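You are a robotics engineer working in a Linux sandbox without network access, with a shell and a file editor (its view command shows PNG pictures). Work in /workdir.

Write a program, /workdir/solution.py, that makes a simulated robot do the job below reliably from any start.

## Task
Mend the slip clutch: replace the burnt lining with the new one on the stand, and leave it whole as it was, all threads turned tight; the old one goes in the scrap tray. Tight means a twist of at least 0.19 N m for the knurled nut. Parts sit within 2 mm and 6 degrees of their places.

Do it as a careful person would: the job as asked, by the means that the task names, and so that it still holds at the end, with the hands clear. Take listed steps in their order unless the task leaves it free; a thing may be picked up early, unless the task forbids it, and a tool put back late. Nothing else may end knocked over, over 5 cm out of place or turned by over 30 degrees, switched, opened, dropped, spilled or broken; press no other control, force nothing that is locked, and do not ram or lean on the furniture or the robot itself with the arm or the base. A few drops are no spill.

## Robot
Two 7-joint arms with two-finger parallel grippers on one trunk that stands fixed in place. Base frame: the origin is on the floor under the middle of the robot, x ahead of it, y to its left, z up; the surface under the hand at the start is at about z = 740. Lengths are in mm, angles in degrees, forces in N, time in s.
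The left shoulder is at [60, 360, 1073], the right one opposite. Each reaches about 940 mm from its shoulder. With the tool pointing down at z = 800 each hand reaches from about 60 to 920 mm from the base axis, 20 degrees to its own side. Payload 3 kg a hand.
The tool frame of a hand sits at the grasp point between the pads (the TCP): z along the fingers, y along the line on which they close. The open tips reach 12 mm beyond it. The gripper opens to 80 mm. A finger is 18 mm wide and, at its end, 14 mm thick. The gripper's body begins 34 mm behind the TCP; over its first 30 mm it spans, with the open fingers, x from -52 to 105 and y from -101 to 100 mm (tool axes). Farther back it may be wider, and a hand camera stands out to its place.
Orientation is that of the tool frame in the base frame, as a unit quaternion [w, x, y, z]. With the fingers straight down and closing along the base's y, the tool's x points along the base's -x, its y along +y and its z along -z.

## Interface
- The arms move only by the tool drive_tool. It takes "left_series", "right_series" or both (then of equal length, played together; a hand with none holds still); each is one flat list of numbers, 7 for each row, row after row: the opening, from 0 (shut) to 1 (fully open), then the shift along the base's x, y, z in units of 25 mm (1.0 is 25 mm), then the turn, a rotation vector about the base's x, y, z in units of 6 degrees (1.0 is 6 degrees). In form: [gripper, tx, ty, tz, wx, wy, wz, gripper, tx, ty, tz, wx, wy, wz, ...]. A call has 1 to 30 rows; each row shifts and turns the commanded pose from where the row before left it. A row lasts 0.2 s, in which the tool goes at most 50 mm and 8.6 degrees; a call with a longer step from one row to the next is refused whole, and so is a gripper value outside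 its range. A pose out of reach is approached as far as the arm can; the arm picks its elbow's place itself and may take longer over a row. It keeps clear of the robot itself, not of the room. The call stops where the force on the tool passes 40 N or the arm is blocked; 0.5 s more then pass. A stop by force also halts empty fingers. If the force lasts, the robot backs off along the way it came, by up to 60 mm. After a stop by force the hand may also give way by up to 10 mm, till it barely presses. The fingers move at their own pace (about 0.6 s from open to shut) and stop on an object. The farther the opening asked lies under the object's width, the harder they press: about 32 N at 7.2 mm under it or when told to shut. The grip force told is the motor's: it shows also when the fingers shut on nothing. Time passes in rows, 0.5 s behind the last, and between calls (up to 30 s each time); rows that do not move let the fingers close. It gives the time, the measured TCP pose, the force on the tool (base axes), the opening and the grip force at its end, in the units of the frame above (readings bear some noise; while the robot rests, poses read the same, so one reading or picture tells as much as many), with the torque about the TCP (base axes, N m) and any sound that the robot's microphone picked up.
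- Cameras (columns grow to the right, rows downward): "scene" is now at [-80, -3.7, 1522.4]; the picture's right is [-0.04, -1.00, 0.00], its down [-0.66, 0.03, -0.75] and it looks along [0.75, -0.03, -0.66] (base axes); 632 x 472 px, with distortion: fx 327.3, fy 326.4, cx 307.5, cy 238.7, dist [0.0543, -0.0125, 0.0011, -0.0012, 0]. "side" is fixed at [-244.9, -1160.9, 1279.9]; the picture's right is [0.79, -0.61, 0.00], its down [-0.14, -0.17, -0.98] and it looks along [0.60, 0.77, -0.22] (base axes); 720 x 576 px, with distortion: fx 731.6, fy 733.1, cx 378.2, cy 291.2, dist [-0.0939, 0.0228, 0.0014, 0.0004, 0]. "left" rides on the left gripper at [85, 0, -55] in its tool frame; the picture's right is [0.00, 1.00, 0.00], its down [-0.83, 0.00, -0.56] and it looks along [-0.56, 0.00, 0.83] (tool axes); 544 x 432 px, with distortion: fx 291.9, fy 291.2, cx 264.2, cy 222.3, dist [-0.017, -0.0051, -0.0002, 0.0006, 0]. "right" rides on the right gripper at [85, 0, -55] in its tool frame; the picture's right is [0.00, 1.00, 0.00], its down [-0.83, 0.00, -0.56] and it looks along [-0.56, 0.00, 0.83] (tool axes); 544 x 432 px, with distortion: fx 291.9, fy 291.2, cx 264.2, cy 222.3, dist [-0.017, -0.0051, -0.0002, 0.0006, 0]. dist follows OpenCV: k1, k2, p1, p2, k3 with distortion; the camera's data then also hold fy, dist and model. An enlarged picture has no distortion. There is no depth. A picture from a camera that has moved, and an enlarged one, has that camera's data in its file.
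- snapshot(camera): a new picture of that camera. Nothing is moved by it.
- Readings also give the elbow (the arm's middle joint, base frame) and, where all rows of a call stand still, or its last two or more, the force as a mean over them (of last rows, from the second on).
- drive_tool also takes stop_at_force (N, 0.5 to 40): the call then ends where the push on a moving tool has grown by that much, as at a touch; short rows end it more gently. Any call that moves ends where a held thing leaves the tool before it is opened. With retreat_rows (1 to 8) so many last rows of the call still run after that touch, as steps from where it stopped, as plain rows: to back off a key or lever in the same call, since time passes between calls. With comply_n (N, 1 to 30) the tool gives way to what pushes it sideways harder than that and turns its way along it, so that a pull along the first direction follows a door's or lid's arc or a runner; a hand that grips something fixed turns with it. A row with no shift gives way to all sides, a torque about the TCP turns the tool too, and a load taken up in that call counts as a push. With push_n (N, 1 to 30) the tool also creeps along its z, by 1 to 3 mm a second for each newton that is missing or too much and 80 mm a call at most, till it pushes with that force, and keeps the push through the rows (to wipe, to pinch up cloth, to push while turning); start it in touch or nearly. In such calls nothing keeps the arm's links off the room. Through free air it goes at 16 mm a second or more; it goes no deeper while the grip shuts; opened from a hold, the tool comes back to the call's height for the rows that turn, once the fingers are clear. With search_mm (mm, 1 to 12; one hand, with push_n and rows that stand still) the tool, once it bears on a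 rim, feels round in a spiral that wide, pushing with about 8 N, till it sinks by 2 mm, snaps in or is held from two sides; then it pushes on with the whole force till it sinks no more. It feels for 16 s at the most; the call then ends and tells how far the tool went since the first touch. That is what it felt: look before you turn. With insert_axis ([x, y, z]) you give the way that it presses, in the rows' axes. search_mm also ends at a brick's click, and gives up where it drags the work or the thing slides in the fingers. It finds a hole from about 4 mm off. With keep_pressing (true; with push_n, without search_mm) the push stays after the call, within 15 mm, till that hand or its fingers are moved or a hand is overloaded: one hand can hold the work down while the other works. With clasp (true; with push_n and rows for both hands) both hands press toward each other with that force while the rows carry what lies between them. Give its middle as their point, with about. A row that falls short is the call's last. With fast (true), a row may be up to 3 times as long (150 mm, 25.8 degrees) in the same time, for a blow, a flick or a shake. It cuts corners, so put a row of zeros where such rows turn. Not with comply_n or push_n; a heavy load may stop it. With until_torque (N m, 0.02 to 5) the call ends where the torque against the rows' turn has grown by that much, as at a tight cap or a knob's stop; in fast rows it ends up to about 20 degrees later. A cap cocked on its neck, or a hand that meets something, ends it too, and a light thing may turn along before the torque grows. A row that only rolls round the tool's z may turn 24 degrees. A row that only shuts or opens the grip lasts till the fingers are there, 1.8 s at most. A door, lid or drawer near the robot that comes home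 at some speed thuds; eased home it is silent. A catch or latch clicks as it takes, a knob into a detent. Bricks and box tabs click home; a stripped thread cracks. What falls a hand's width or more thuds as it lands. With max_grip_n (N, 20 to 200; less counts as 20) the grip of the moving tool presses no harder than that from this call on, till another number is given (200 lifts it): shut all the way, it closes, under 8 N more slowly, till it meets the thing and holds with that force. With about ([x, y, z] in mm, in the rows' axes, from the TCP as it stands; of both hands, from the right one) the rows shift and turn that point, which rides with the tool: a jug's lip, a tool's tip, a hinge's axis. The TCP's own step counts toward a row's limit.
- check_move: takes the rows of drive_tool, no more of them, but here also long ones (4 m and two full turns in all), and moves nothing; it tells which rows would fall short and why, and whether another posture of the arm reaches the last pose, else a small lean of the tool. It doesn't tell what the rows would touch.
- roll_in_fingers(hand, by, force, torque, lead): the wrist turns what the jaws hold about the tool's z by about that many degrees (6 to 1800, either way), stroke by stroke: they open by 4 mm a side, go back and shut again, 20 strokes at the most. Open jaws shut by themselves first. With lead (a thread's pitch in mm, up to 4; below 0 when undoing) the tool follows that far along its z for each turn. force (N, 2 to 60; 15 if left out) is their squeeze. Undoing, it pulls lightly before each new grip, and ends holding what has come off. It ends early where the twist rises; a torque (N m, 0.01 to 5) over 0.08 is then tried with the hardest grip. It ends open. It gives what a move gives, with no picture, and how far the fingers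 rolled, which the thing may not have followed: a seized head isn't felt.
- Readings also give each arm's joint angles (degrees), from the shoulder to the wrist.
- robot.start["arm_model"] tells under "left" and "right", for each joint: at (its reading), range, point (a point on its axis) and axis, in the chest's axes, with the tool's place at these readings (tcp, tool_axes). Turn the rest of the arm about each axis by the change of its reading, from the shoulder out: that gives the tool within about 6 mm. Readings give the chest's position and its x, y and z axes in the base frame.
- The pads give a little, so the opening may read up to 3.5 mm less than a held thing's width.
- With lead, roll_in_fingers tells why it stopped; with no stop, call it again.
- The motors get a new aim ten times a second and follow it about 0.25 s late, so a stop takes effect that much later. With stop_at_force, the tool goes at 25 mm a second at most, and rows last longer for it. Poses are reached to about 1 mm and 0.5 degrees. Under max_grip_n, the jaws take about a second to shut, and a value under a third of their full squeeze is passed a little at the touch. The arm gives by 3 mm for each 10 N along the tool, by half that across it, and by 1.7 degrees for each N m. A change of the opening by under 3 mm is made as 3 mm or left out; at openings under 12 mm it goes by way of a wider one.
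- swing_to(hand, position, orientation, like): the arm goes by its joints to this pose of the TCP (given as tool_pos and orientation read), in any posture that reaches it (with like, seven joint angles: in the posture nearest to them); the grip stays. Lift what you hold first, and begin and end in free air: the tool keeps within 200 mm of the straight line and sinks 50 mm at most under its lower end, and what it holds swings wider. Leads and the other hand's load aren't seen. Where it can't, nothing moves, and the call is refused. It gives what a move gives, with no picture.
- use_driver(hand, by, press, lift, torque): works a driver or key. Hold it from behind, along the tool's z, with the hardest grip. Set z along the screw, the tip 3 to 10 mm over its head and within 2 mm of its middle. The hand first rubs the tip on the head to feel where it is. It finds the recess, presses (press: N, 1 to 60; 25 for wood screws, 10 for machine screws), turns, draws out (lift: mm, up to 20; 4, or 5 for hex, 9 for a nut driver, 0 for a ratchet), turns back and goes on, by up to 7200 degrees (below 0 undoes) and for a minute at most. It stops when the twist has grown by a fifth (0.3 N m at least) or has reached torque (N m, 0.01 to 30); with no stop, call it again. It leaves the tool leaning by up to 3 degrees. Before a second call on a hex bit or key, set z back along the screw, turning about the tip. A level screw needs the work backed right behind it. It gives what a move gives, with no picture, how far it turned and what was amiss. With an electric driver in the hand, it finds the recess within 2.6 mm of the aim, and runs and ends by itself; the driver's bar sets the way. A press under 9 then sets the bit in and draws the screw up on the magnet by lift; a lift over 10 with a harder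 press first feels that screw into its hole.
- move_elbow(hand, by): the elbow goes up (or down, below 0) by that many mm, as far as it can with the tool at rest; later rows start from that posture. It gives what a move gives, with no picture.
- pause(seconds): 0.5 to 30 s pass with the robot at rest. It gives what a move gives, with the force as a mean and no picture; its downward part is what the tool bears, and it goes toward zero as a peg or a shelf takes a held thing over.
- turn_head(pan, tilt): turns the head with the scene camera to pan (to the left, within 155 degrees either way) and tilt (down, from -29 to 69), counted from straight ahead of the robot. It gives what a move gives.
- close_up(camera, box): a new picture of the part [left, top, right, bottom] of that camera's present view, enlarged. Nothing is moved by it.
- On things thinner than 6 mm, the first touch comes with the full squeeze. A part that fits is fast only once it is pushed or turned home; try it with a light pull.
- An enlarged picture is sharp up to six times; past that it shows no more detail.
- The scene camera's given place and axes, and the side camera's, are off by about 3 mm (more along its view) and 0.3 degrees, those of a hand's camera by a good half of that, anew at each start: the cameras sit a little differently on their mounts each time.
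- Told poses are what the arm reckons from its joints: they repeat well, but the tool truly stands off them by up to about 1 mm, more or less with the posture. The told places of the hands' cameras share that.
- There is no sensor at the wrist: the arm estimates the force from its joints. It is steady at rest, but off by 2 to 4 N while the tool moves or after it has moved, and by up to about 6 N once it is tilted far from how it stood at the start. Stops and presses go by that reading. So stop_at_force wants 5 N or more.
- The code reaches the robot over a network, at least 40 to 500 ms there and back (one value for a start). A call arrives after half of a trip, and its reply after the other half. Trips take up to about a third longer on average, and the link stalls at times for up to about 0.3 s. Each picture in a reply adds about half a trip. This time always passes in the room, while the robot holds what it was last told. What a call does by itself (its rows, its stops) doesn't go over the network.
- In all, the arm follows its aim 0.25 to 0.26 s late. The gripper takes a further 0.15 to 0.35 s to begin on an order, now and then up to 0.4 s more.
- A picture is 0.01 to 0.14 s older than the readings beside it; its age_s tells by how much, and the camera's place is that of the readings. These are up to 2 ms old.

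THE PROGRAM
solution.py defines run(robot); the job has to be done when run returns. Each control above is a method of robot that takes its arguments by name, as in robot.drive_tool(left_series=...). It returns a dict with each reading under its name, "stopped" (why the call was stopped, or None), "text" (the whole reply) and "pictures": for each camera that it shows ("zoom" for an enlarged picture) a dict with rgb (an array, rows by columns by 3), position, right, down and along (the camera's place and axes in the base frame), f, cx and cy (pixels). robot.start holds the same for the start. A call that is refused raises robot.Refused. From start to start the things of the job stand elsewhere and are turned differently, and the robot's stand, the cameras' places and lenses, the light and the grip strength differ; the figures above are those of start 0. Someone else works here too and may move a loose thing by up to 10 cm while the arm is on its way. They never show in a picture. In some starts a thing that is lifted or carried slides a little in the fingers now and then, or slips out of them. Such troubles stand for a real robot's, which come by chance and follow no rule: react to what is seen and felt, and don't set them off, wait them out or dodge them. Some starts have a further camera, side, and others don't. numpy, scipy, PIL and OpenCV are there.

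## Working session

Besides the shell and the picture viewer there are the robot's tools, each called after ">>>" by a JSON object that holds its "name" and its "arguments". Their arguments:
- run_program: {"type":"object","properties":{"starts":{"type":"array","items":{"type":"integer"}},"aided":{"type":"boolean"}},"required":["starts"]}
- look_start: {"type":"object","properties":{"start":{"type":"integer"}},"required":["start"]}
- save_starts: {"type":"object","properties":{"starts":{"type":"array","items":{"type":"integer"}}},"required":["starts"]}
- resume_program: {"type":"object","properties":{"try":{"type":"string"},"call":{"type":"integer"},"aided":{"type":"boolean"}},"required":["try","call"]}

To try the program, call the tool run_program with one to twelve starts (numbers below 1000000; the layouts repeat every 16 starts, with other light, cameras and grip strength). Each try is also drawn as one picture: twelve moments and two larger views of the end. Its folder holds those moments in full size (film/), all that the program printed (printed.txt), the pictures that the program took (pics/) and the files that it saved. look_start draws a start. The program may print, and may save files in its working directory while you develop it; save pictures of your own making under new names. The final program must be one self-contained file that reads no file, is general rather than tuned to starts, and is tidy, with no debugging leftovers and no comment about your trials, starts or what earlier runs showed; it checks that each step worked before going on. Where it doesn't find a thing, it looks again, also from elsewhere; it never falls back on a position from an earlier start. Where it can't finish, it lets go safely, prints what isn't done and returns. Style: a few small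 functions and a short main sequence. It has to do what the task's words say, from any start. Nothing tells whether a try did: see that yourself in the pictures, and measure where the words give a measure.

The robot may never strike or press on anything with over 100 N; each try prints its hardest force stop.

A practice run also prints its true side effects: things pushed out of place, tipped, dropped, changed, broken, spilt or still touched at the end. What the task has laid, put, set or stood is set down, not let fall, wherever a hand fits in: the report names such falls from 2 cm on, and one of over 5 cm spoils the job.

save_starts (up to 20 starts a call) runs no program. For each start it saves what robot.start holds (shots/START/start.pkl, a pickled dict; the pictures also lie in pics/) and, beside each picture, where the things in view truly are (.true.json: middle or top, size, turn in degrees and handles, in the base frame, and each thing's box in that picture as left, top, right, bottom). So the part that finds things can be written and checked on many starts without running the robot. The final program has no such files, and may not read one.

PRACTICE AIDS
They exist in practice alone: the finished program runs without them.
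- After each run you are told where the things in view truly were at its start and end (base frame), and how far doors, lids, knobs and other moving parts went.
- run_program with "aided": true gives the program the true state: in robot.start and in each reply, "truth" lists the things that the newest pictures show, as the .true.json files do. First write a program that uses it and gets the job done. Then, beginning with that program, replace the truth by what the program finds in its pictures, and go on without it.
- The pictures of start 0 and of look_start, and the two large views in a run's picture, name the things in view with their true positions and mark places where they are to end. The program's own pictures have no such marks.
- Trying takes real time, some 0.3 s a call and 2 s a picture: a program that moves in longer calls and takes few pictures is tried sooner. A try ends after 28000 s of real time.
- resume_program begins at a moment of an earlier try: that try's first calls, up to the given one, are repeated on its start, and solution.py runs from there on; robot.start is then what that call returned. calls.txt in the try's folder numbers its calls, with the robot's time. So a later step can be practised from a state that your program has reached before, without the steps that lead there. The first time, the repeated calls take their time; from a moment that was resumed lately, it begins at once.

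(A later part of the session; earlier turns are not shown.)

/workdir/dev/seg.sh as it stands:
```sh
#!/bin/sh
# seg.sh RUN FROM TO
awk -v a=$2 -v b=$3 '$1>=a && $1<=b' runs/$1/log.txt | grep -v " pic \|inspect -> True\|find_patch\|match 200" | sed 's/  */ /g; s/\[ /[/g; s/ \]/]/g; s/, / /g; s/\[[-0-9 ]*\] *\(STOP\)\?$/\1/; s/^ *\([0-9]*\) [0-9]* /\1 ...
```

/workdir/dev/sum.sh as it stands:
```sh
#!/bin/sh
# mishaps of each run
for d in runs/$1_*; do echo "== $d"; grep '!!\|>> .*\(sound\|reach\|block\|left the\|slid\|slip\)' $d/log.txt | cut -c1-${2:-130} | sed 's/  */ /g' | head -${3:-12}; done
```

>>> {"name": "run_program", "arguments": {"starts": [32,33,34,35,36,37,38,39,40,41,42,43], "aided": true}}

```text
start 32: the program ran to its end; ended at 1193 s after 455 calls; force stops 0; side effects: none; picture: runs/023_start32/film.png
truly, at the start (base frame, mm): lining middle [803.0, 31.0, 769.0], turned -83.0 degrees; clutch sprocket middle [790.0, 150.0, 800.0], turned -90.0 degrees; lining middle [790.0, 150.0, 807.0], turned -90.0 degrees; pressure plate middle [790.0, 150.0, 814.0], turned -90.0 degrees; clutch spring middle [790.0, 150.0, 830.0], turned -90.0 degrees; keyed washer middle [790.0, 150.0, 845.0], turned -90.0 degrees; knurled nut middle [790.0, 150.0, 857.0], turned -90.0 degrees; burnt lining middle [790.0, 150.0, 793.0], turned -90.0 degrees; scrap tray top [680.0, -110.0, 744.0], turned -90.0 degrees; ribbed board middle [760.0, 380.0, 747.0], turned -90.0 degrees; scrap tray middle [680.0, -110.0, 760.0], turned -90.0 degrees
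truly, at the end (base frame, mm): lining middle [790.0, 150.0, 793.0], turned -79.0 degrees; clutch sprocket middle [790.0, 150.0, 800.0], turned -90.0 degrees; lining middle [790.0, 150.0, 807.0], turned -90.0 degrees; pressure plate middle [790.0, 150.0, 814.0], turned -90.0 degrees; clutch spring middle [790.0, 151.0, 830.0], turned -90.0 degrees; keyed washer middle [790.0, 151.0, 845.0], turned -90.0 degrees; knurled nut middle [790.0, 150.0, 857.0], turned 15.0 degrees; burnt lining middle [680.0, -109.0, 747.0], turned -132.0 degrees; scrap tray top [680.0, -110.0, 744.0], turned -90.0 degrees; ribbed board middle [760.0, 380.0, 747.0], turned -90.0 degrees; scrap tray middle [680.0, -110.0, 760.0], turned -90.0 degrees

start 33: the program ran to its end; ended at 1333 s after 468 calls; force stops 0; side effects: none; picture: runs/023_start33/film.png
truly, at the start (base frame, mm): lining middle [849.0, -31.0, 769.0], turned -57.0 degrees; clutch sprocket middle [790.0, 150.0, 800.0], turned -90.0 degrees; lining middle [790.0, 150.0, 807.0], turned -90.0 degrees; pressure plate middle [790.0, 150.0, 814.0], turned -90.0 degrees; clutch spring middle [790.0, 150.0, 830.0], turned -90.0 degrees; keyed washer middle [790.0, 150.0, 845.0], turned -90.0 degrees; knurled nut middle [790.0, 150.0, 857.0], turned -90.0 degrees; burnt lining middle [790.0, 150.0, 793.0], turned -90.0 degrees; scrap tray top [680.0, -110.0, 744.0], turned -90.0 degrees; scrap tray middle [680.0, -110.0, 760.0], turned -90.0 degrees; ribbed board middle [760.0, 380.0, 747.0], turned -90.0 degrees; stand middle [849.0, -31.0, 757.0], turned -57.0 degrees
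truly, at the end (base frame, mm): lining middle [790.0, 150.0, 793.0], turned -34.0 degrees; clutch sprocket middle [790.0, 150.0, 800.0], turned -90.0 degrees; lining middle [790.0, 150.0, 807.0], turned -90.0 degrees; pressure plate middle [790.0, 150.0, 814.0], turned -90.0 degrees; clutch spring middle [790.0, 150.0, 830.0], turned -100.0 degrees; keyed washer middle [790.0, 150.0, 845.0], turned -90.0 degrees; knurled nut middle [790.0, 150.0, 857.0], turned 106.0 degrees; burnt lining middle [680.0, -109.0, 747.0], turned -124.0 degrees; scrap tray top [680.0, -110.0, 744.0], turned -90.0 degrees; ribbed board middle [760.0, 380.0, 747.0], turned -90.0 degrees; scrap tray middle [680.0, -110.0, 760.0], turned -90.0 degrees

start 34: the program ran to its end; ended at 1234 s after 434 calls; force stops 1, the hardest at 40 N; side effects: none; picture: runs/023_start34/film.png
truly, at the start (base frame, mm): lining middle [762.0, -13.0, 769.0], turned -91.0 degrees; clutch sprocket middle [790.0, 100.0, 800.0], turned -90.0 degrees; lining middle [790.0, 100.0, 807.0], turned -90.0 degrees; pressure plate middle [790.0, 100.0, 814.0], turned -90.0 degrees; clutch spring middle [790.0, 100.0, 830.0], turned -90.0 degrees; keyed washer middle [790.0, 100.0, 845.0], turned -90.0 degrees; knurled nut middle [790.0, 100.0, 857.0], turned -90.0 degrees; burnt lining middle [790.0, 100.0, 793.0], turned -90.0 degrees; scrap tray top [680.0, -160.0, 744.0], turned -90.0 degrees; ribbed board middle [760.0, 330.0, 747.0], turned -90.0 degrees; scrap tray middle [680.0, -160.0, 760.0], turned -90.0 degrees
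truly, at the end (base frame, mm): lining middle [790.0, 100.0, 793.0], turned -92.0 degrees; clutch sprocket middle [790.0, 100.0, 800.0], turned -90.0 degrees; lining middle [790.0, 100.0, 807.0], turned -89.0 degrees; pressure plate middle [790.0, 100.0, 814.0], turned -90.0 degrees; clutch spring middle [790.0, 100.0, 830.0], turned -90.0 degrees; keyed washer middle [790.0, 100.0, 845.0], turned -90.0 degrees; knurled nut middle [790.0, 100.0, 857.0], turned 94.0 degrees; burnt lining middle [679.0, -160.0, 747.0], turned -131.0 degrees; scrap tray top [680.0, -160.0, 744.0], turned -90.0 degrees; ribbed board middle [760.0, 331.0, 747.0], turned -90.0 degrees; scrap tray middle [680.0, -160.0, 760.0], turned -90.0 degrees

start 35: the program ran to its end; ended at 1197 s after 452 calls; force stops 0; side effects: none; picture: runs/023_start35/film.png
truly, at the start (base frame, mm): lining middle [843.0, -59.0, 769.0], turned -97.0 degrees; clutch sprocket middle [790.0, 150.0, 800.0], turned -90.0 degrees; lining middle [790.0, 150.0, 807.0], turned -90.0 degrees; pressure plate middle [790.0, 150.0, 814.0], turned -90.0 degrees; clutch spring middle [790.0, 150.0, 830.0], turned -90.0 degrees; keyed washer middle [790.0, 150.0, 845.0], turned -90.0 degrees; knurled nut middle [790.0, 150.0, 857.0], turned -90.0 degrees; burnt lining middle [790.0, 150.0, 793.0], turned -90.0 degrees; scrap tray top [680.0, -110.0, 744.0], turned -90.0 degrees; scrap tray middle [680.0, -110.0, 760.0], turned -90.0 degrees
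truly, at the end (base frame, mm): lining middle [790.0, 150.0, 793.0], turned -90.0 degrees; clutch sprocket middle [790.0, 150.0, 800.0], turned -90.0 degrees; lining middle [790.0, 150.0, 807.0], turned -90.0 degrees; pressure plate middle [790.0, 150.0, 814.0], turned -90.0 degrees; clutch spring middle [790.0, 150.0, 830.0], turned -95.0 degrees; keyed washer middle [790.0, 150.0, 845.0], turned -90.0 degrees; knurled nut middle [790.0, 150.0, 857.0], turned 104.0 degrees; burnt lining middle [680.0, -108.0, 747.0], turned -131.0 degrees; scrap tray top [680.0, -110.0, 744.0], turned -90.0 degrees; ribbed board middle [760.0, 380.0, 747.0], turned -90.0 degrees; scrap tray middle [680.0, -110.0, 760.0], turned -90.0 degrees

start 36: the program ran to its end; ended at 1236 s after 452 calls; force stops 0; side effects: none; picture: runs/023_start36/film.png
truly, at the start (base frame, mm): lining middle [825.0, -103.0, 769.0], turned -121.0 degrees; clutch sprocket middle [790.0, 150.0, 800.0], turned -90.0 degrees; lining middle [790.0, 150.0, 807.0], turned -90.0 degrees; pressure plate middle [790.0, 150.0, 814.0], turned -90.0 degrees; clutch spring middle [790.0, 150.0, 830.0], turned -90.0 degrees; keyed washer middle [790.0, 150.0, 845.0], turned -90.0 degrees; knurled nut middle [790.0, 150.0, 857.0], turned -90.0 degrees; burnt lining middle [790.0, 150.0, 793.0], turned -90.0 degrees; scrap tray top [680.0, -110.0, 744.0], turned -90.0 degrees; scrap tray middle [680.0, -110.0, 760.0], turned -90.0 degrees; ribbed board middle [760.0, 380.0, 747.0], turned -90.0 degrees
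truly, at the end (base frame, mm): lining middle [790.0, 150.0, 793.0], turned -109.0 degrees; clutch sprocket middle [790.0, 150.0, 800.0], turned -90.0 degrees; lining middle [790.0, 150.0, 807.0], turned -90.0 degrees; pressure plate middle [790.0, 150.0, 814.0], turned -90.0 degrees; clutch spring middle [790.0, 150.0, 830.0], turned -91.0 degrees; keyed washer middle [790.0, 150.0, 845.0], turned -90.0 degrees; knurled nut middle [790.0, 150.0, 857.0], turned 104.0 degrees; burnt lining middle [679.0, -110.0, 747.0], turned -132.0 degrees; scrap tray top [680.0, -110.0, 744.0], turned -90.0 degrees; ribbed board middle [760.0, 380.0, 747.0], turned -90.0 degrees; scrap tray middle [680.0, -110.0, 760.0], turned -90.0 degrees

start 37: the program ran to its end; ended at 1202 s after 452 calls; force stops 0; side effects: none; picture: runs/023_start37/film.png
truly, at the start (base frame, mm): lining middle [907.0, -169.0, 769.0], turned -68.0 degrees; clutch sprocket middle [790.0, 50.0, 800.0], turned -90.0 degrees; lining middle [790.0, 50.0, 807.0], turned -90.0 degrees; pressure plate middle [790.0, 50.0, 814.0], turned -90.0 degrees; clutch spring middle [790.0, 50.0, 830.0], turned -90.0 degrees; keyed washer middle [790.0, 50.0, 845.0], turned -90.0 degrees; knurled nut middle [790.0, 50.0, 857.0], turned -90.0 degrees; burnt lining middle [790.0, 50.0, 793.0], turned -90.0 degrees; scrap tray top [680.0, -210.0, 744.0], turned -90.0 degrees; ribbed board middle [760.0, 280.0, 747.0], turned -90.0 degrees; scrap tray middle [680.0, -210.0, 760.0], turned -90.0 degrees
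truly, at the end (base frame, mm): lining middle [790.0, 50.0, 793.0], turned -49.0 degrees; clutch sprocket middle [790.0, 50.0, 800.0], turned -90.0 degrees; lining middle [790.0, 50.0, 807.0], turned -95.0 degrees; pressure plate middle [790.0, 50.0, 814.0], turned -90.0 degrees; clutch spring middle [790.0, 50.0, 830.0], turned -89.0 degrees; keyed washer middle [790.0, 50.0, 845.0], turned -90.0 degrees; knurled nut middle [790.0, 50.0, 857.0], turned 73.0 degrees; burnt lining middle [680.0, -210.0, 747.0], turned -131.0 degrees; scrap tray top [680.0, -210.0, 744.0], turned -90.0 degrees; ribbed board middle [760.0, 280.0, 747.0], turned -90.0 degrees; scrap tray middle [680.0, -210.0, 760.0], turned -90.0 degrees

start 38: the program ran to its end; ended at 1556 s after 568 calls; force stops 0; side effects: none; picture: runs/023_start38/film.png
truly, at the start (base frame, mm): lining middle [813.0, -24.0, 769.0], turned -101.0 degrees; clutch sprocket middle [790.0, 100.0, 800.0], turned -90.0 degrees; lining middle [790.0, 100.0, 807.0], turned -90.0 degrees; pressure plate middle [790.0, 100.0, 814.0], turned -90.0 degrees; clutch spring middle [790.0, 100.0, 830.0], turned -90.0 degrees; keyed washer middle [790.0, 100.0, 845.0], turned -90.0 degrees; knurled nut middle [790.0, 100.0, 857.0], turned -90.0 degrees; burnt lining middle [790.0, 100.0, 793.0], turned -90.0 degrees; scrap tray top [680.0, -160.0, 744.0], turned -90.0 degrees; scrap tray middle [680.0, -160.0, 760.0], turned -90.0 degrees
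truly, at the end (base frame, mm): lining middle [790.0, 100.0, 793.0], turned -103.0 degrees; clutch sprocket middle [790.0, 100.0, 800.0], turned -90.0 degrees; lining middle [790.0, 100.0, 807.0], turned -80.0 degrees; pressure plate middle [790.0, 100.0, 814.0], turned -90.0 degrees; clutch spring middle [790.0, 101.0, 830.0], turned -86.0 degrees; keyed washer middle [790.0, 100.0, 845.0], turned -90.0 degrees; knurled nut middle [790.0, 100.0, 857.0], turned 6.0 degrees; burnt lining middle [680.0, -161.0, 747.0], turned -134.0 degrees; scrap tray top [680.0, -160.0, 744.0], turned -90.0 degrees; ribbed board middle [760.0, 330.0, 747.0], turned -90.0 degrees; scrap tray middle [680.0, -160.0, 760.0], turned -90.0 degrees

start 39: the program ran to its end; ended at 1388 s after 500 calls; force stops 0; side effects: none; picture: runs/023_start39/film.png
truly, at the start (base frame, mm): lining middle [809.0, -127.0, 769.0], turned -76.0 degrees; clutch sprocket middle [790.0, 50.0, 800.0], turned -90.0 degrees; lining middle [790.0, 50.0, 807.0], turned -90.0 degrees; pressure plate middle [790.0, 50.0, 814.0], turned -90.0 degrees; clutch spring middle [790.0, 50.0, 830.0], turned -90.0 degrees; keyed washer middle [790.0, 50.0, 845.0], turned -90.0 degrees; knurled nut middle [790.0, 50.0, 857.0], turned -90.0 degrees; burnt lining middle [790.0, 50.0, 793.0], turned -90.0 degrees; scrap tray top [680.0, -210.0, 744.0], turned -90.0 degrees; scrap tray middle [680.0, -210.0, 760.0], turned -90.0 degrees
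truly, at the end (base frame, mm): lining middle [791.0, 50.0, 793.0], turned -62.0 degrees; clutch sprocket middle [790.0, 50.0, 800.0], turned -89.0 degrees; lining middle [790.0, 50.0, 807.0], turned -95.0 degrees; pressure plate middle [790.0, 50.0, 814.0], turned -89.0 degrees; clutch spring middle [790.0, 50.0, 830.0], turned -90.0 degrees; keyed washer middle [790.0, 50.0, 845.0], turned -90.0 degrees; knurled nut middle [790.0, 50.0, 857.0], turned -109.0 degrees; burnt lining middle [679.0, -211.0, 747.0], turned -130.0 degrees; scrap tray top [680.0, -210.0, 744.0], turned -90.0 degrees; ribbed board middle [760.0, 280.0, 747.0], turned -90.0 degrees; scrap tray middle [680.0, -210.0, 760.0], turned -90.0 degrees; stand middle [809.0, -127.0, 757.0], turned -76.0 degrees

start 40: the program ran to its end; ended at 1248 s after 451 calls; force stops 0; side effects: none; picture: runs/023_start40/film.png
truly, at the start (base frame, mm): lining middle [821.0, -55.0, 769.0], turned -98.0 degrees; clutch sprocket middle [790.0, 150.0, 800.0], turned -90.0 degrees; lining middle [790.0, 150.0, 807.0], turned -90.0 degrees; pressure plate middle [790.0, 150.0, 814.0], turned -90.0 degrees; clutch spring middle [790.0, 150.0, 830.0], turned -90.0 degrees; keyed washer middle [790.0, 150.0, 845.0], turned -90.0 degrees; knurled nut middle [790.0, 150.0, 857.0], turned -90.0 degrees; burnt lining middle [790.0, 150.0, 793.0], turned -90.0 degrees; scrap tray top [680.0, -110.0, 744.0], turned -90.0 degrees; scrap tray middle [680.0, -110.0, 760.0], turned -90.0 degrees
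truly, at the end (base frame, mm): lining middle [790.0, 150.0, 793.0], turned -91.0 degrees; clutch sprocket middle [790.0, 150.0, 800.0], turned -90.0 degrees; lining middle [790.0, 150.0, 807.0], turned -90.0 degrees; pressure plate middle [790.0, 150.0, 814.0], turned -90.0 degrees; clutch spring middle [790.0, 150.0, 830.0], turned -89.0 degrees; keyed washer middle [790.0, 150.0, 845.0], turned -90.0 degrees; knurled nut middle [790.0, 150.0, 857.0], turned 103.0 degrees; burnt lining middle [679.0, -109.0, 747.0], turned -131.0 degrees; scrap tray top [680.0, -110.0, 744.0], turned -90.0 degrees; ribbed board middle [761.0, 379.0, 747.0], turned -90.0 degrees; scrap tray middle [680.0, -110.0, 760.0], turned -90.0 degrees

start 41: the program ran to its end; ended at 1253 s after 466 calls; force stops 0; side effects: none; picture: runs/023_start41/film.png
truly, at the start (base frame, mm): lining middle [814.0, -74.0, 769.0], turned -103.0 degrees; clutch sprocket middle [790.0, 150.0, 800.0], turned -90.0 degrees; lining middle [790.0, 150.0, 807.0], turned -90.0 degrees; pressure plate middle [790.0, 150.0, 814.0], turned -90.0 degrees; clutch spring middle [790.0, 150.0, 830.0], turned -90.0 degrees; keyed washer middle [790.0, 150.0, 845.0], turned -90.0 degrees; knurled nut middle [790.0, 150.0, 857.0], turned -90.0 degrees; burnt lining middle [790.0, 150.0, 793.0], turned -90.0 degrees; scrap tray top [680.0, -110.0, 744.0], turned -90.0 degrees; scrap tray middle [680.0, -110.0, 760.0], turned -90.0 degrees; ribbed board middle [760.0, 380.0, 747.0], turned -90.0 degrees; slip clutch leaflet middle [973.0, 229.0, 873.0], turned -90.0 degrees
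truly, at the end (base frame, mm): lining middle [790.0, 151.0, 793.0], turned -93.0 degrees; clutch sprocket middle [790.0, 150.0, 800.0], turned -90.0 degrees; lining middle [790.0, 150.0, 807.0], turned -89.0 degrees; pressure plate middle [790.0, 150.0, 814.0], turned -89.0 degrees; clutch spring middle [790.0, 151.0, 830.0], turned -95.0 degrees; keyed washer middle [790.0, 150.0, 845.0], turned -90.0 degrees; knurled nut middle [790.0, 150.0, 857.0], turned 106.0 degrees; burnt lining middle [680.0, -108.0, 747.0], turned -132.0 degrees; scrap tray top [680.0, -110.0, 744.0], turned -90.0 degrees; ribbed board middle [760.0, 380.0, 747.0], turned -90.0 degrees; scrap tray middle [680.0, -110.0, 760.0], turned -90.0 degrees; slip clutch leaflet middle [973.0, 229.0, 873.0], turned -90.0 degrees

start 42: the program ran to its end; ended at 1230 s after 456 calls; force stops 0; side effects: none; picture: runs/023_start42/film.png
truly, at the start (base frame, mm): lining middle [791.0, -23.0, 769.0], turned -91.0 degrees; clutch sprocket middle [790.0, 100.0, 800.0], turned -90.0 degrees; lining middle [790.0, 100.0, 807.0], turned -90.0 degrees; pressure plate middle [790.0, 100.0, 814.0], turned -90.0 degrees; clutch spring middle [790.0, 100.0, 830.0], turned -90.0 degrees; keyed washer middle [790.0, 100.0, 845.0], turned -90.0 degrees; knurled nut middle [790.0, 100.0, 857.0], turned -90.0 degrees; burnt lining middle [790.0, 100.0, 793.0], turned -90.0 degrees; scrap tray top [680.0, -160.0, 744.0], turned -90.0 degrees; scrap tray middle [680.0, -160.0, 760.0], turned -90.0 degrees; stand middle [791.0, -23.0, 757.0], turned -91.0 degrees
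truly, at the end (base frame, mm): lining middle [790.0, 100.0, 793.0], turned -82.0 degrees; clutch sprocket middle [790.0, 100.0, 800.0], turned -90.0 degrees; lining middle [790.0, 100.0, 807.0], turned -90.0 degrees; pressure plate middle [790.0, 100.0, 814.0], turned -90.0 degrees; clutch spring middle [789.0, 100.0, 830.0], turned -90.0 degrees; keyed washer middle [790.0, 100.0, 845.0], turned -89.0 degrees; knurled nut middle [790.0, 100.0, 857.0], turned -85.0 degrees; burnt lining middle [679.0, -160.0, 747.0], turned -132.0 degrees; scrap tray top [680.0, -160.0, 744.0], turned -90.0 degrees; ribbed board middle [760.0, 330.0, 747.0], turned -90.0 degrees; scrap tray middle [680.0, -160.0, 760.0], turned -90.0 degrees

start 43: the program ran to its end; ended at 1181 s after 452 calls; force stops 0; side effects: none; picture: runs/023_start43/film.png
truly, at the start (base frame, mm): lining middle [810.0, -21.0, 769.0], turned -86.0 degrees; clutch sprocket middle [790.0, 200.0, 800.0], turned -90.0 degrees; lining middle [790.0, 200.0, 807.0], turned -90.0 degrees; pressure plate middle [790.0, 200.0, 814.0], turned -90.0 degrees; clutch spring middle [790.0, 200.0, 830.0], turned -90.0 degrees; keyed washer middle [790.0, 200.0, 845.0], turned -90.0 degrees; knurled nut middle [790.0, 200.0, 857.0], turned -90.0 degrees; burnt lining middle [790.0, 200.0, 793.0], turned -90.0 degrees; scrap tray top [680.0, -60.0, 744.0], turned -90.0 degrees; scrap tray middle [680.0, -60.0, 760.0], turned -90.0 degrees; stand middle [810.0, -21.0, 757.0], turned -86.0 degrees
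truly, at the end (base frame, mm): lining middle [791.0, 200.0, 793.0], turned -64.0 degrees; clutch sprocket middle [790.0, 200.0, 800.0], turned -90.0 degrees; lining middle [790.0, 200.0, 807.0], turned -90.0 degrees; pressure plate middle [790.0, 200.0, 814.0], turned -90.0 degrees; clutch spring middle [790.0, 200.0, 830.0], turned -90.0 degrees; keyed washer middle [790.0, 200.0, 845.0], turned -90.0 degrees; knurled nut middle [790.0, 200.0, 857.0], turned 114.0 degrees; burnt lining middle [679.0, -62.0, 747.0], turned -128.0 degrees; scrap tray top [680.0, -60.0, 744.0], turned -90.0 degrees; ribbed board middle [760.0, 430.0, 747.0], turned -90.0 degrees; scrap tray middle [680.0, -60.0, 760.0], turned -90.0 degrees
```

```bash
cd /workdir; dev/sum.sh 023 140 8; grep -h "passed its limit" -B3 runs/023_start34/log.txt | cut -c1-170; ls runs | head -12; ls runs/001*/pics | head -20
```

```text
== runs/023_start32
 55 252 >> ['stopped in row 1 (left hand): the held thing left the tool; the commanded pose is now the measured one']
 55 252 !! Mishap('the knurled nut did not get over [805. 465.]')
== runs/023_start33
198 585 !! Mishap('the burnt lining is not where it was')
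== runs/023_start34
== runs/023_start35
== runs/023_start36
== runs/023_start37
== runs/023_start38
 97 415 >> ['heard: thud', 'stopped in row 4 (left hand): the held thing left the tool; the commanded pose is now the measured one']
 97 415 !! Mishap('the keyed washer did not get over [806. 353.]')
161 548 >> ['stopped in row 23 (left hand): the held thing left the tool; the commanded pose is now the measured one']
161 548 !! Mishap('the pressure plate is not in the fingers')
206 641 >> ['stopped in row 11 (left hand): the held thing left the tool; the commanded pose is now the measured one']
206 641 !! Mishap('the upper lining did not get over [721. 331.]')
249 721 >> ['stopped in row 7 (left hand): the held thing left the tool; the commanded pose is now the measured one']
249 721 !! Mishap('the sprocket is not in the fingers')
== runs/023_start39
182 568 >> ['stopped in row 6 (left hand): the held thing left the tool; the commanded pose is now the measured one']
182 568 !! Mishap('the burnt lining is not in the fingers')
348 919 >> ['stopped in row 16 (left hand): the held thing left the tool; the commanded pose is now the measured one']
348 919 !! Mishap('the pressure plate did not get over [790. 50.]')
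== runs/023_start40
== runs/023_start41
317 790 !! Mishap('the pressure plate is not where it was')
== runs/023_start42
253 673 >> ['stopped in row 2 (left hand): the held thing left the tool; the commanded pose is now the measured one']
253 673 !! Mishap('the sprocket did not get over [790. 100.]')
== runs/023_start43
 83  322   . l [803.9 353.  755.3] (35,45) gap 38.4 f [-0.6, -0.5, -1.8] [ 15  55 -19  90 -79  14 -62] STOP
 83  322   T keyed washer (803.0, 352.0, 758.0) -81.0 0
 84  323   . l [804.1 353.4 755.3] (35,45) gap 38.4 f [0.4, -1.4, -2.9] [ 15  55 -19  90 -79  14 -62] STOP
 84  323   >> ['stopped in row 1 (left hand): the force on the tool passed its limit at 40 N (the readings are from after the stop); the commanded pose is now the mea']
002_start0
003_start0
004_start0
005_start0
006_start0
007_start0
008_start0
009_start11
009_start5
010_start11
010_start2
010_start5ls: cannot access 'runs/001*/pics': No such file or directory
```

View /workdir/runs/023_start41/film.png

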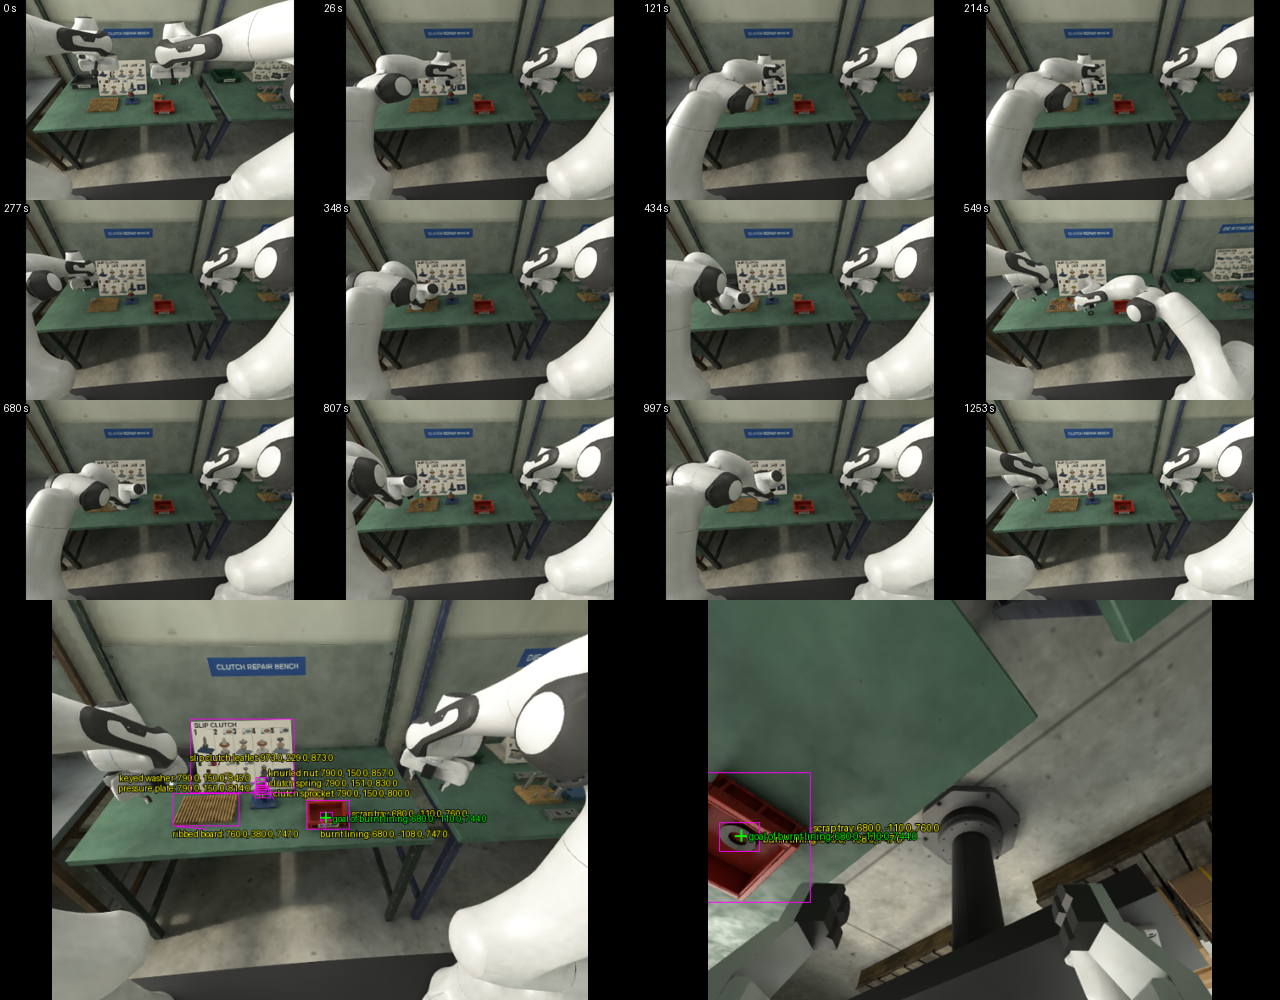

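```bash
cd /workdir && ls runs/002_start0/pics runs/003_start0/pics | grep -v json | head -40; ls pics | head; cat dev/mont.py; dev/seg.sh 023_start34 80 88 170
```

```text
runs/002_start0/pics:
000_left.png
000_right.png
000_scene.png
000_side.png
001_zoom.png
003_left.png
004_zoom.png
008_left.png
009_zoom.png
010_left.png
011_zoom.png
012_left.png
013_zoom.png
018_left.png
019_zoom.png
024_left.png
025_zoom.png
029_left.png

runs/003_start0/pics:
000_left.png
000_right.png
000_scene.png
000_side.png
011_left.png
014_left.png
017_left.png
import sys
from PIL import Image, ImageDraw
out, cols = sys.argv[1], int(sys.argv[2])
fs = sys.argv[3:]
sc = 1.0
if fs[0].replace('.','').isdigit(): sc = float(fs.pop(0))
ims = [Image.open(f).convert('RGB') for f in fs]
ims = [i.resize((int(i.width*sc), int(i.height*sc)), Image.LANCZOS) for i in ims]
w = max(i.width for i in ims); h = max(i.height for i in ims)
W = Image.new('RGB', (w*cols, h*((len(ims)+cols-1)//cols)))
for k, i in enumerate(ims):
    ImageDraw.Draw(i).text((3, 3), fs[k].split('/')[-1], fill=(255, 255, 0))
    W.paste(i, ((k % cols)*w, (k//cols)*h))
W.save(out)
80 . l [694.2 353.3 791.6] (35,45) gap 38.4 f [0.3 -1.6 -2.6] 
81 . l [803.9 352.8 792.] (35,45) gap 38.4 f [-0.8 -2.8 -2.2] 
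81 T keyed washer (803.0 352.0 795.0) -81.0 0
82 . l [803.7 353. 772.9] (34,45) gap 38.4 f [-0.3 -1.3 -2.1] 
82 T keyed washer (803.0 352.0 775.0) -81.0 0
83 . l [803.9 353. 755.3] (35,45) gap 38.4 f [-0.6 -0.5 -1.8] STOP
83 T keyed washer (803.0 352.0 758.0) -81.0 0
84 . l [804.1 353.4 755.3] (35,45) gap 38.4 f [0.4 -1.4 -2.9] STOP
84 >> ['stopped in row 1 (left hand): the force on the tool passed its limit at 40 N (the readings are from after the stop); the commanded pose is now the mea']
84 T keyed washer (804.0 353.0 758.0) -81.0 0
85 . l [804. 353.4 755.4] (35,45) gap 49.4 f [0.6 -1.3 -2.4] 
85 T ribbed board (760.0 331.0 747.0) -90.0 0
86 . l [804.3 352.8 789.2] (35,45) gap 49.4 f [0.8 -0.7 -2.5] 
87 refine 39 <[804.06 353.29 762.2] yaw 8.7 s 0.96 lean [-0. 0.]> rough 0.93
87 park -> True
87 PARK spring
87 PICK left(26,45) room 12 spring
88 . l [803.7 353.4 882.1] (35,45) gap 49.4 f [0.2 -1.8 -2.7] 
```

```bash
cd /workdir && python3 dev/mont.py pics/leaf.png 2 runs/002_start0/pics/001_zoom.png runs/002_start0/pics/004_zoom.png
```

```text
(no output)
```

View /workdir/pics/leaf.png

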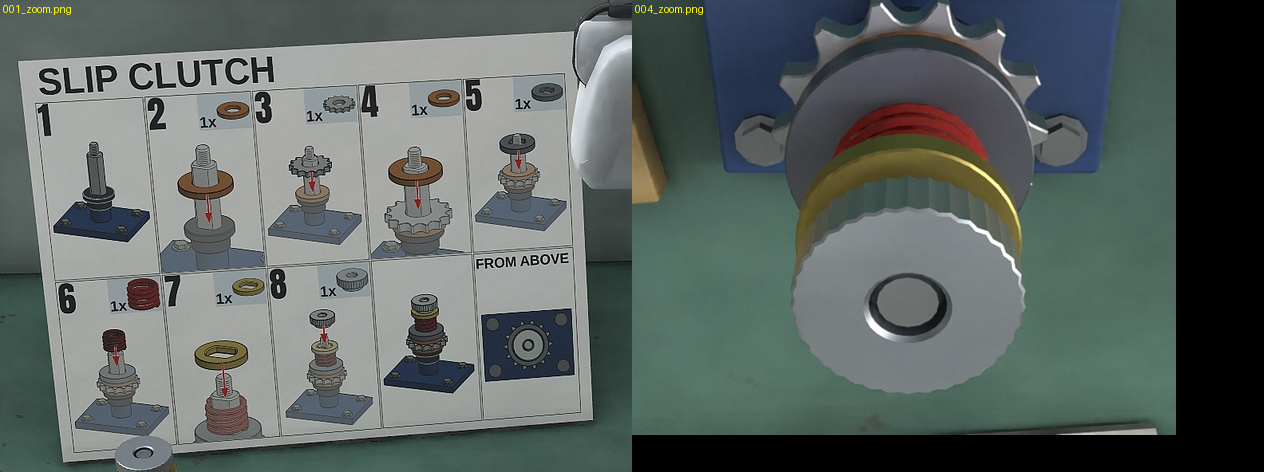

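```bash
cd /workdir && cat dev/nut.sh; for s in 32 39; do awk '/TIGHTEN/{f=1} f' runs/023_start$s/log.txt | grep "TIGHTEN\|>>\|touch_nut\|tighten" | cut -c1-330 | sed 's/  */ /g' | tail -7; done; tail -4 runs/023_start32/calls.txt | cut -c1-400
```

```text
#!/bin/sh
for d in runs/$1_*; do echo -n "${d#runs/*_}: "; grep "touch_nut ->\|fingers rolled" $d/log.txt | sed "s/.*touch_nut -> 8//; s/.*fingers rolled: \([-0-9]*\).0', 'strokes: \([0-9]*\)'/[\1/; s/, 'stopped: it has come.*/ OFF]/; s/, 'stopped: the twist.*/ TW]/" | xargs | cut -c1-260; done
444 1121 touch_nut -> 865.6
445 1160 >> ['fingers rolled: 285.0', 'strokes: 4', 'stopped: the twist at the wrist rose to the torque asked for']
445 1160 tighten -> False
445 1160 TIGHTEN knurled nut
452 1175 touch_nut -> 864.4
453 1189 >> ['fingers rolled: 1.0', 'strokes: 2', 'stopped: the twist at the wrist rose to the torque asked for']
453 1189 tighten -> True
489 1316 touch_nut -> 866.2
490 1354 >> ['fingers rolled: 285.0', 'strokes: 4', 'stopped: the twist at the wrist rose to the torque asked for']
490 1354 tighten -> False
490 1354 TIGHTEN knurled nut
497 1370 touch_nut -> 864.8
498 1383 >> ['fingers rolled: 1.0', 'strokes: 2', 'stopped: the twist at the wrist rose to the torque asked for']
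498 1383 tighten -> True
452 1175.4 s drive_tool
453 1188.7 s roll_in_fingers
454 1189.7 s drive_tool
455 1193.0 s drive_tool
```

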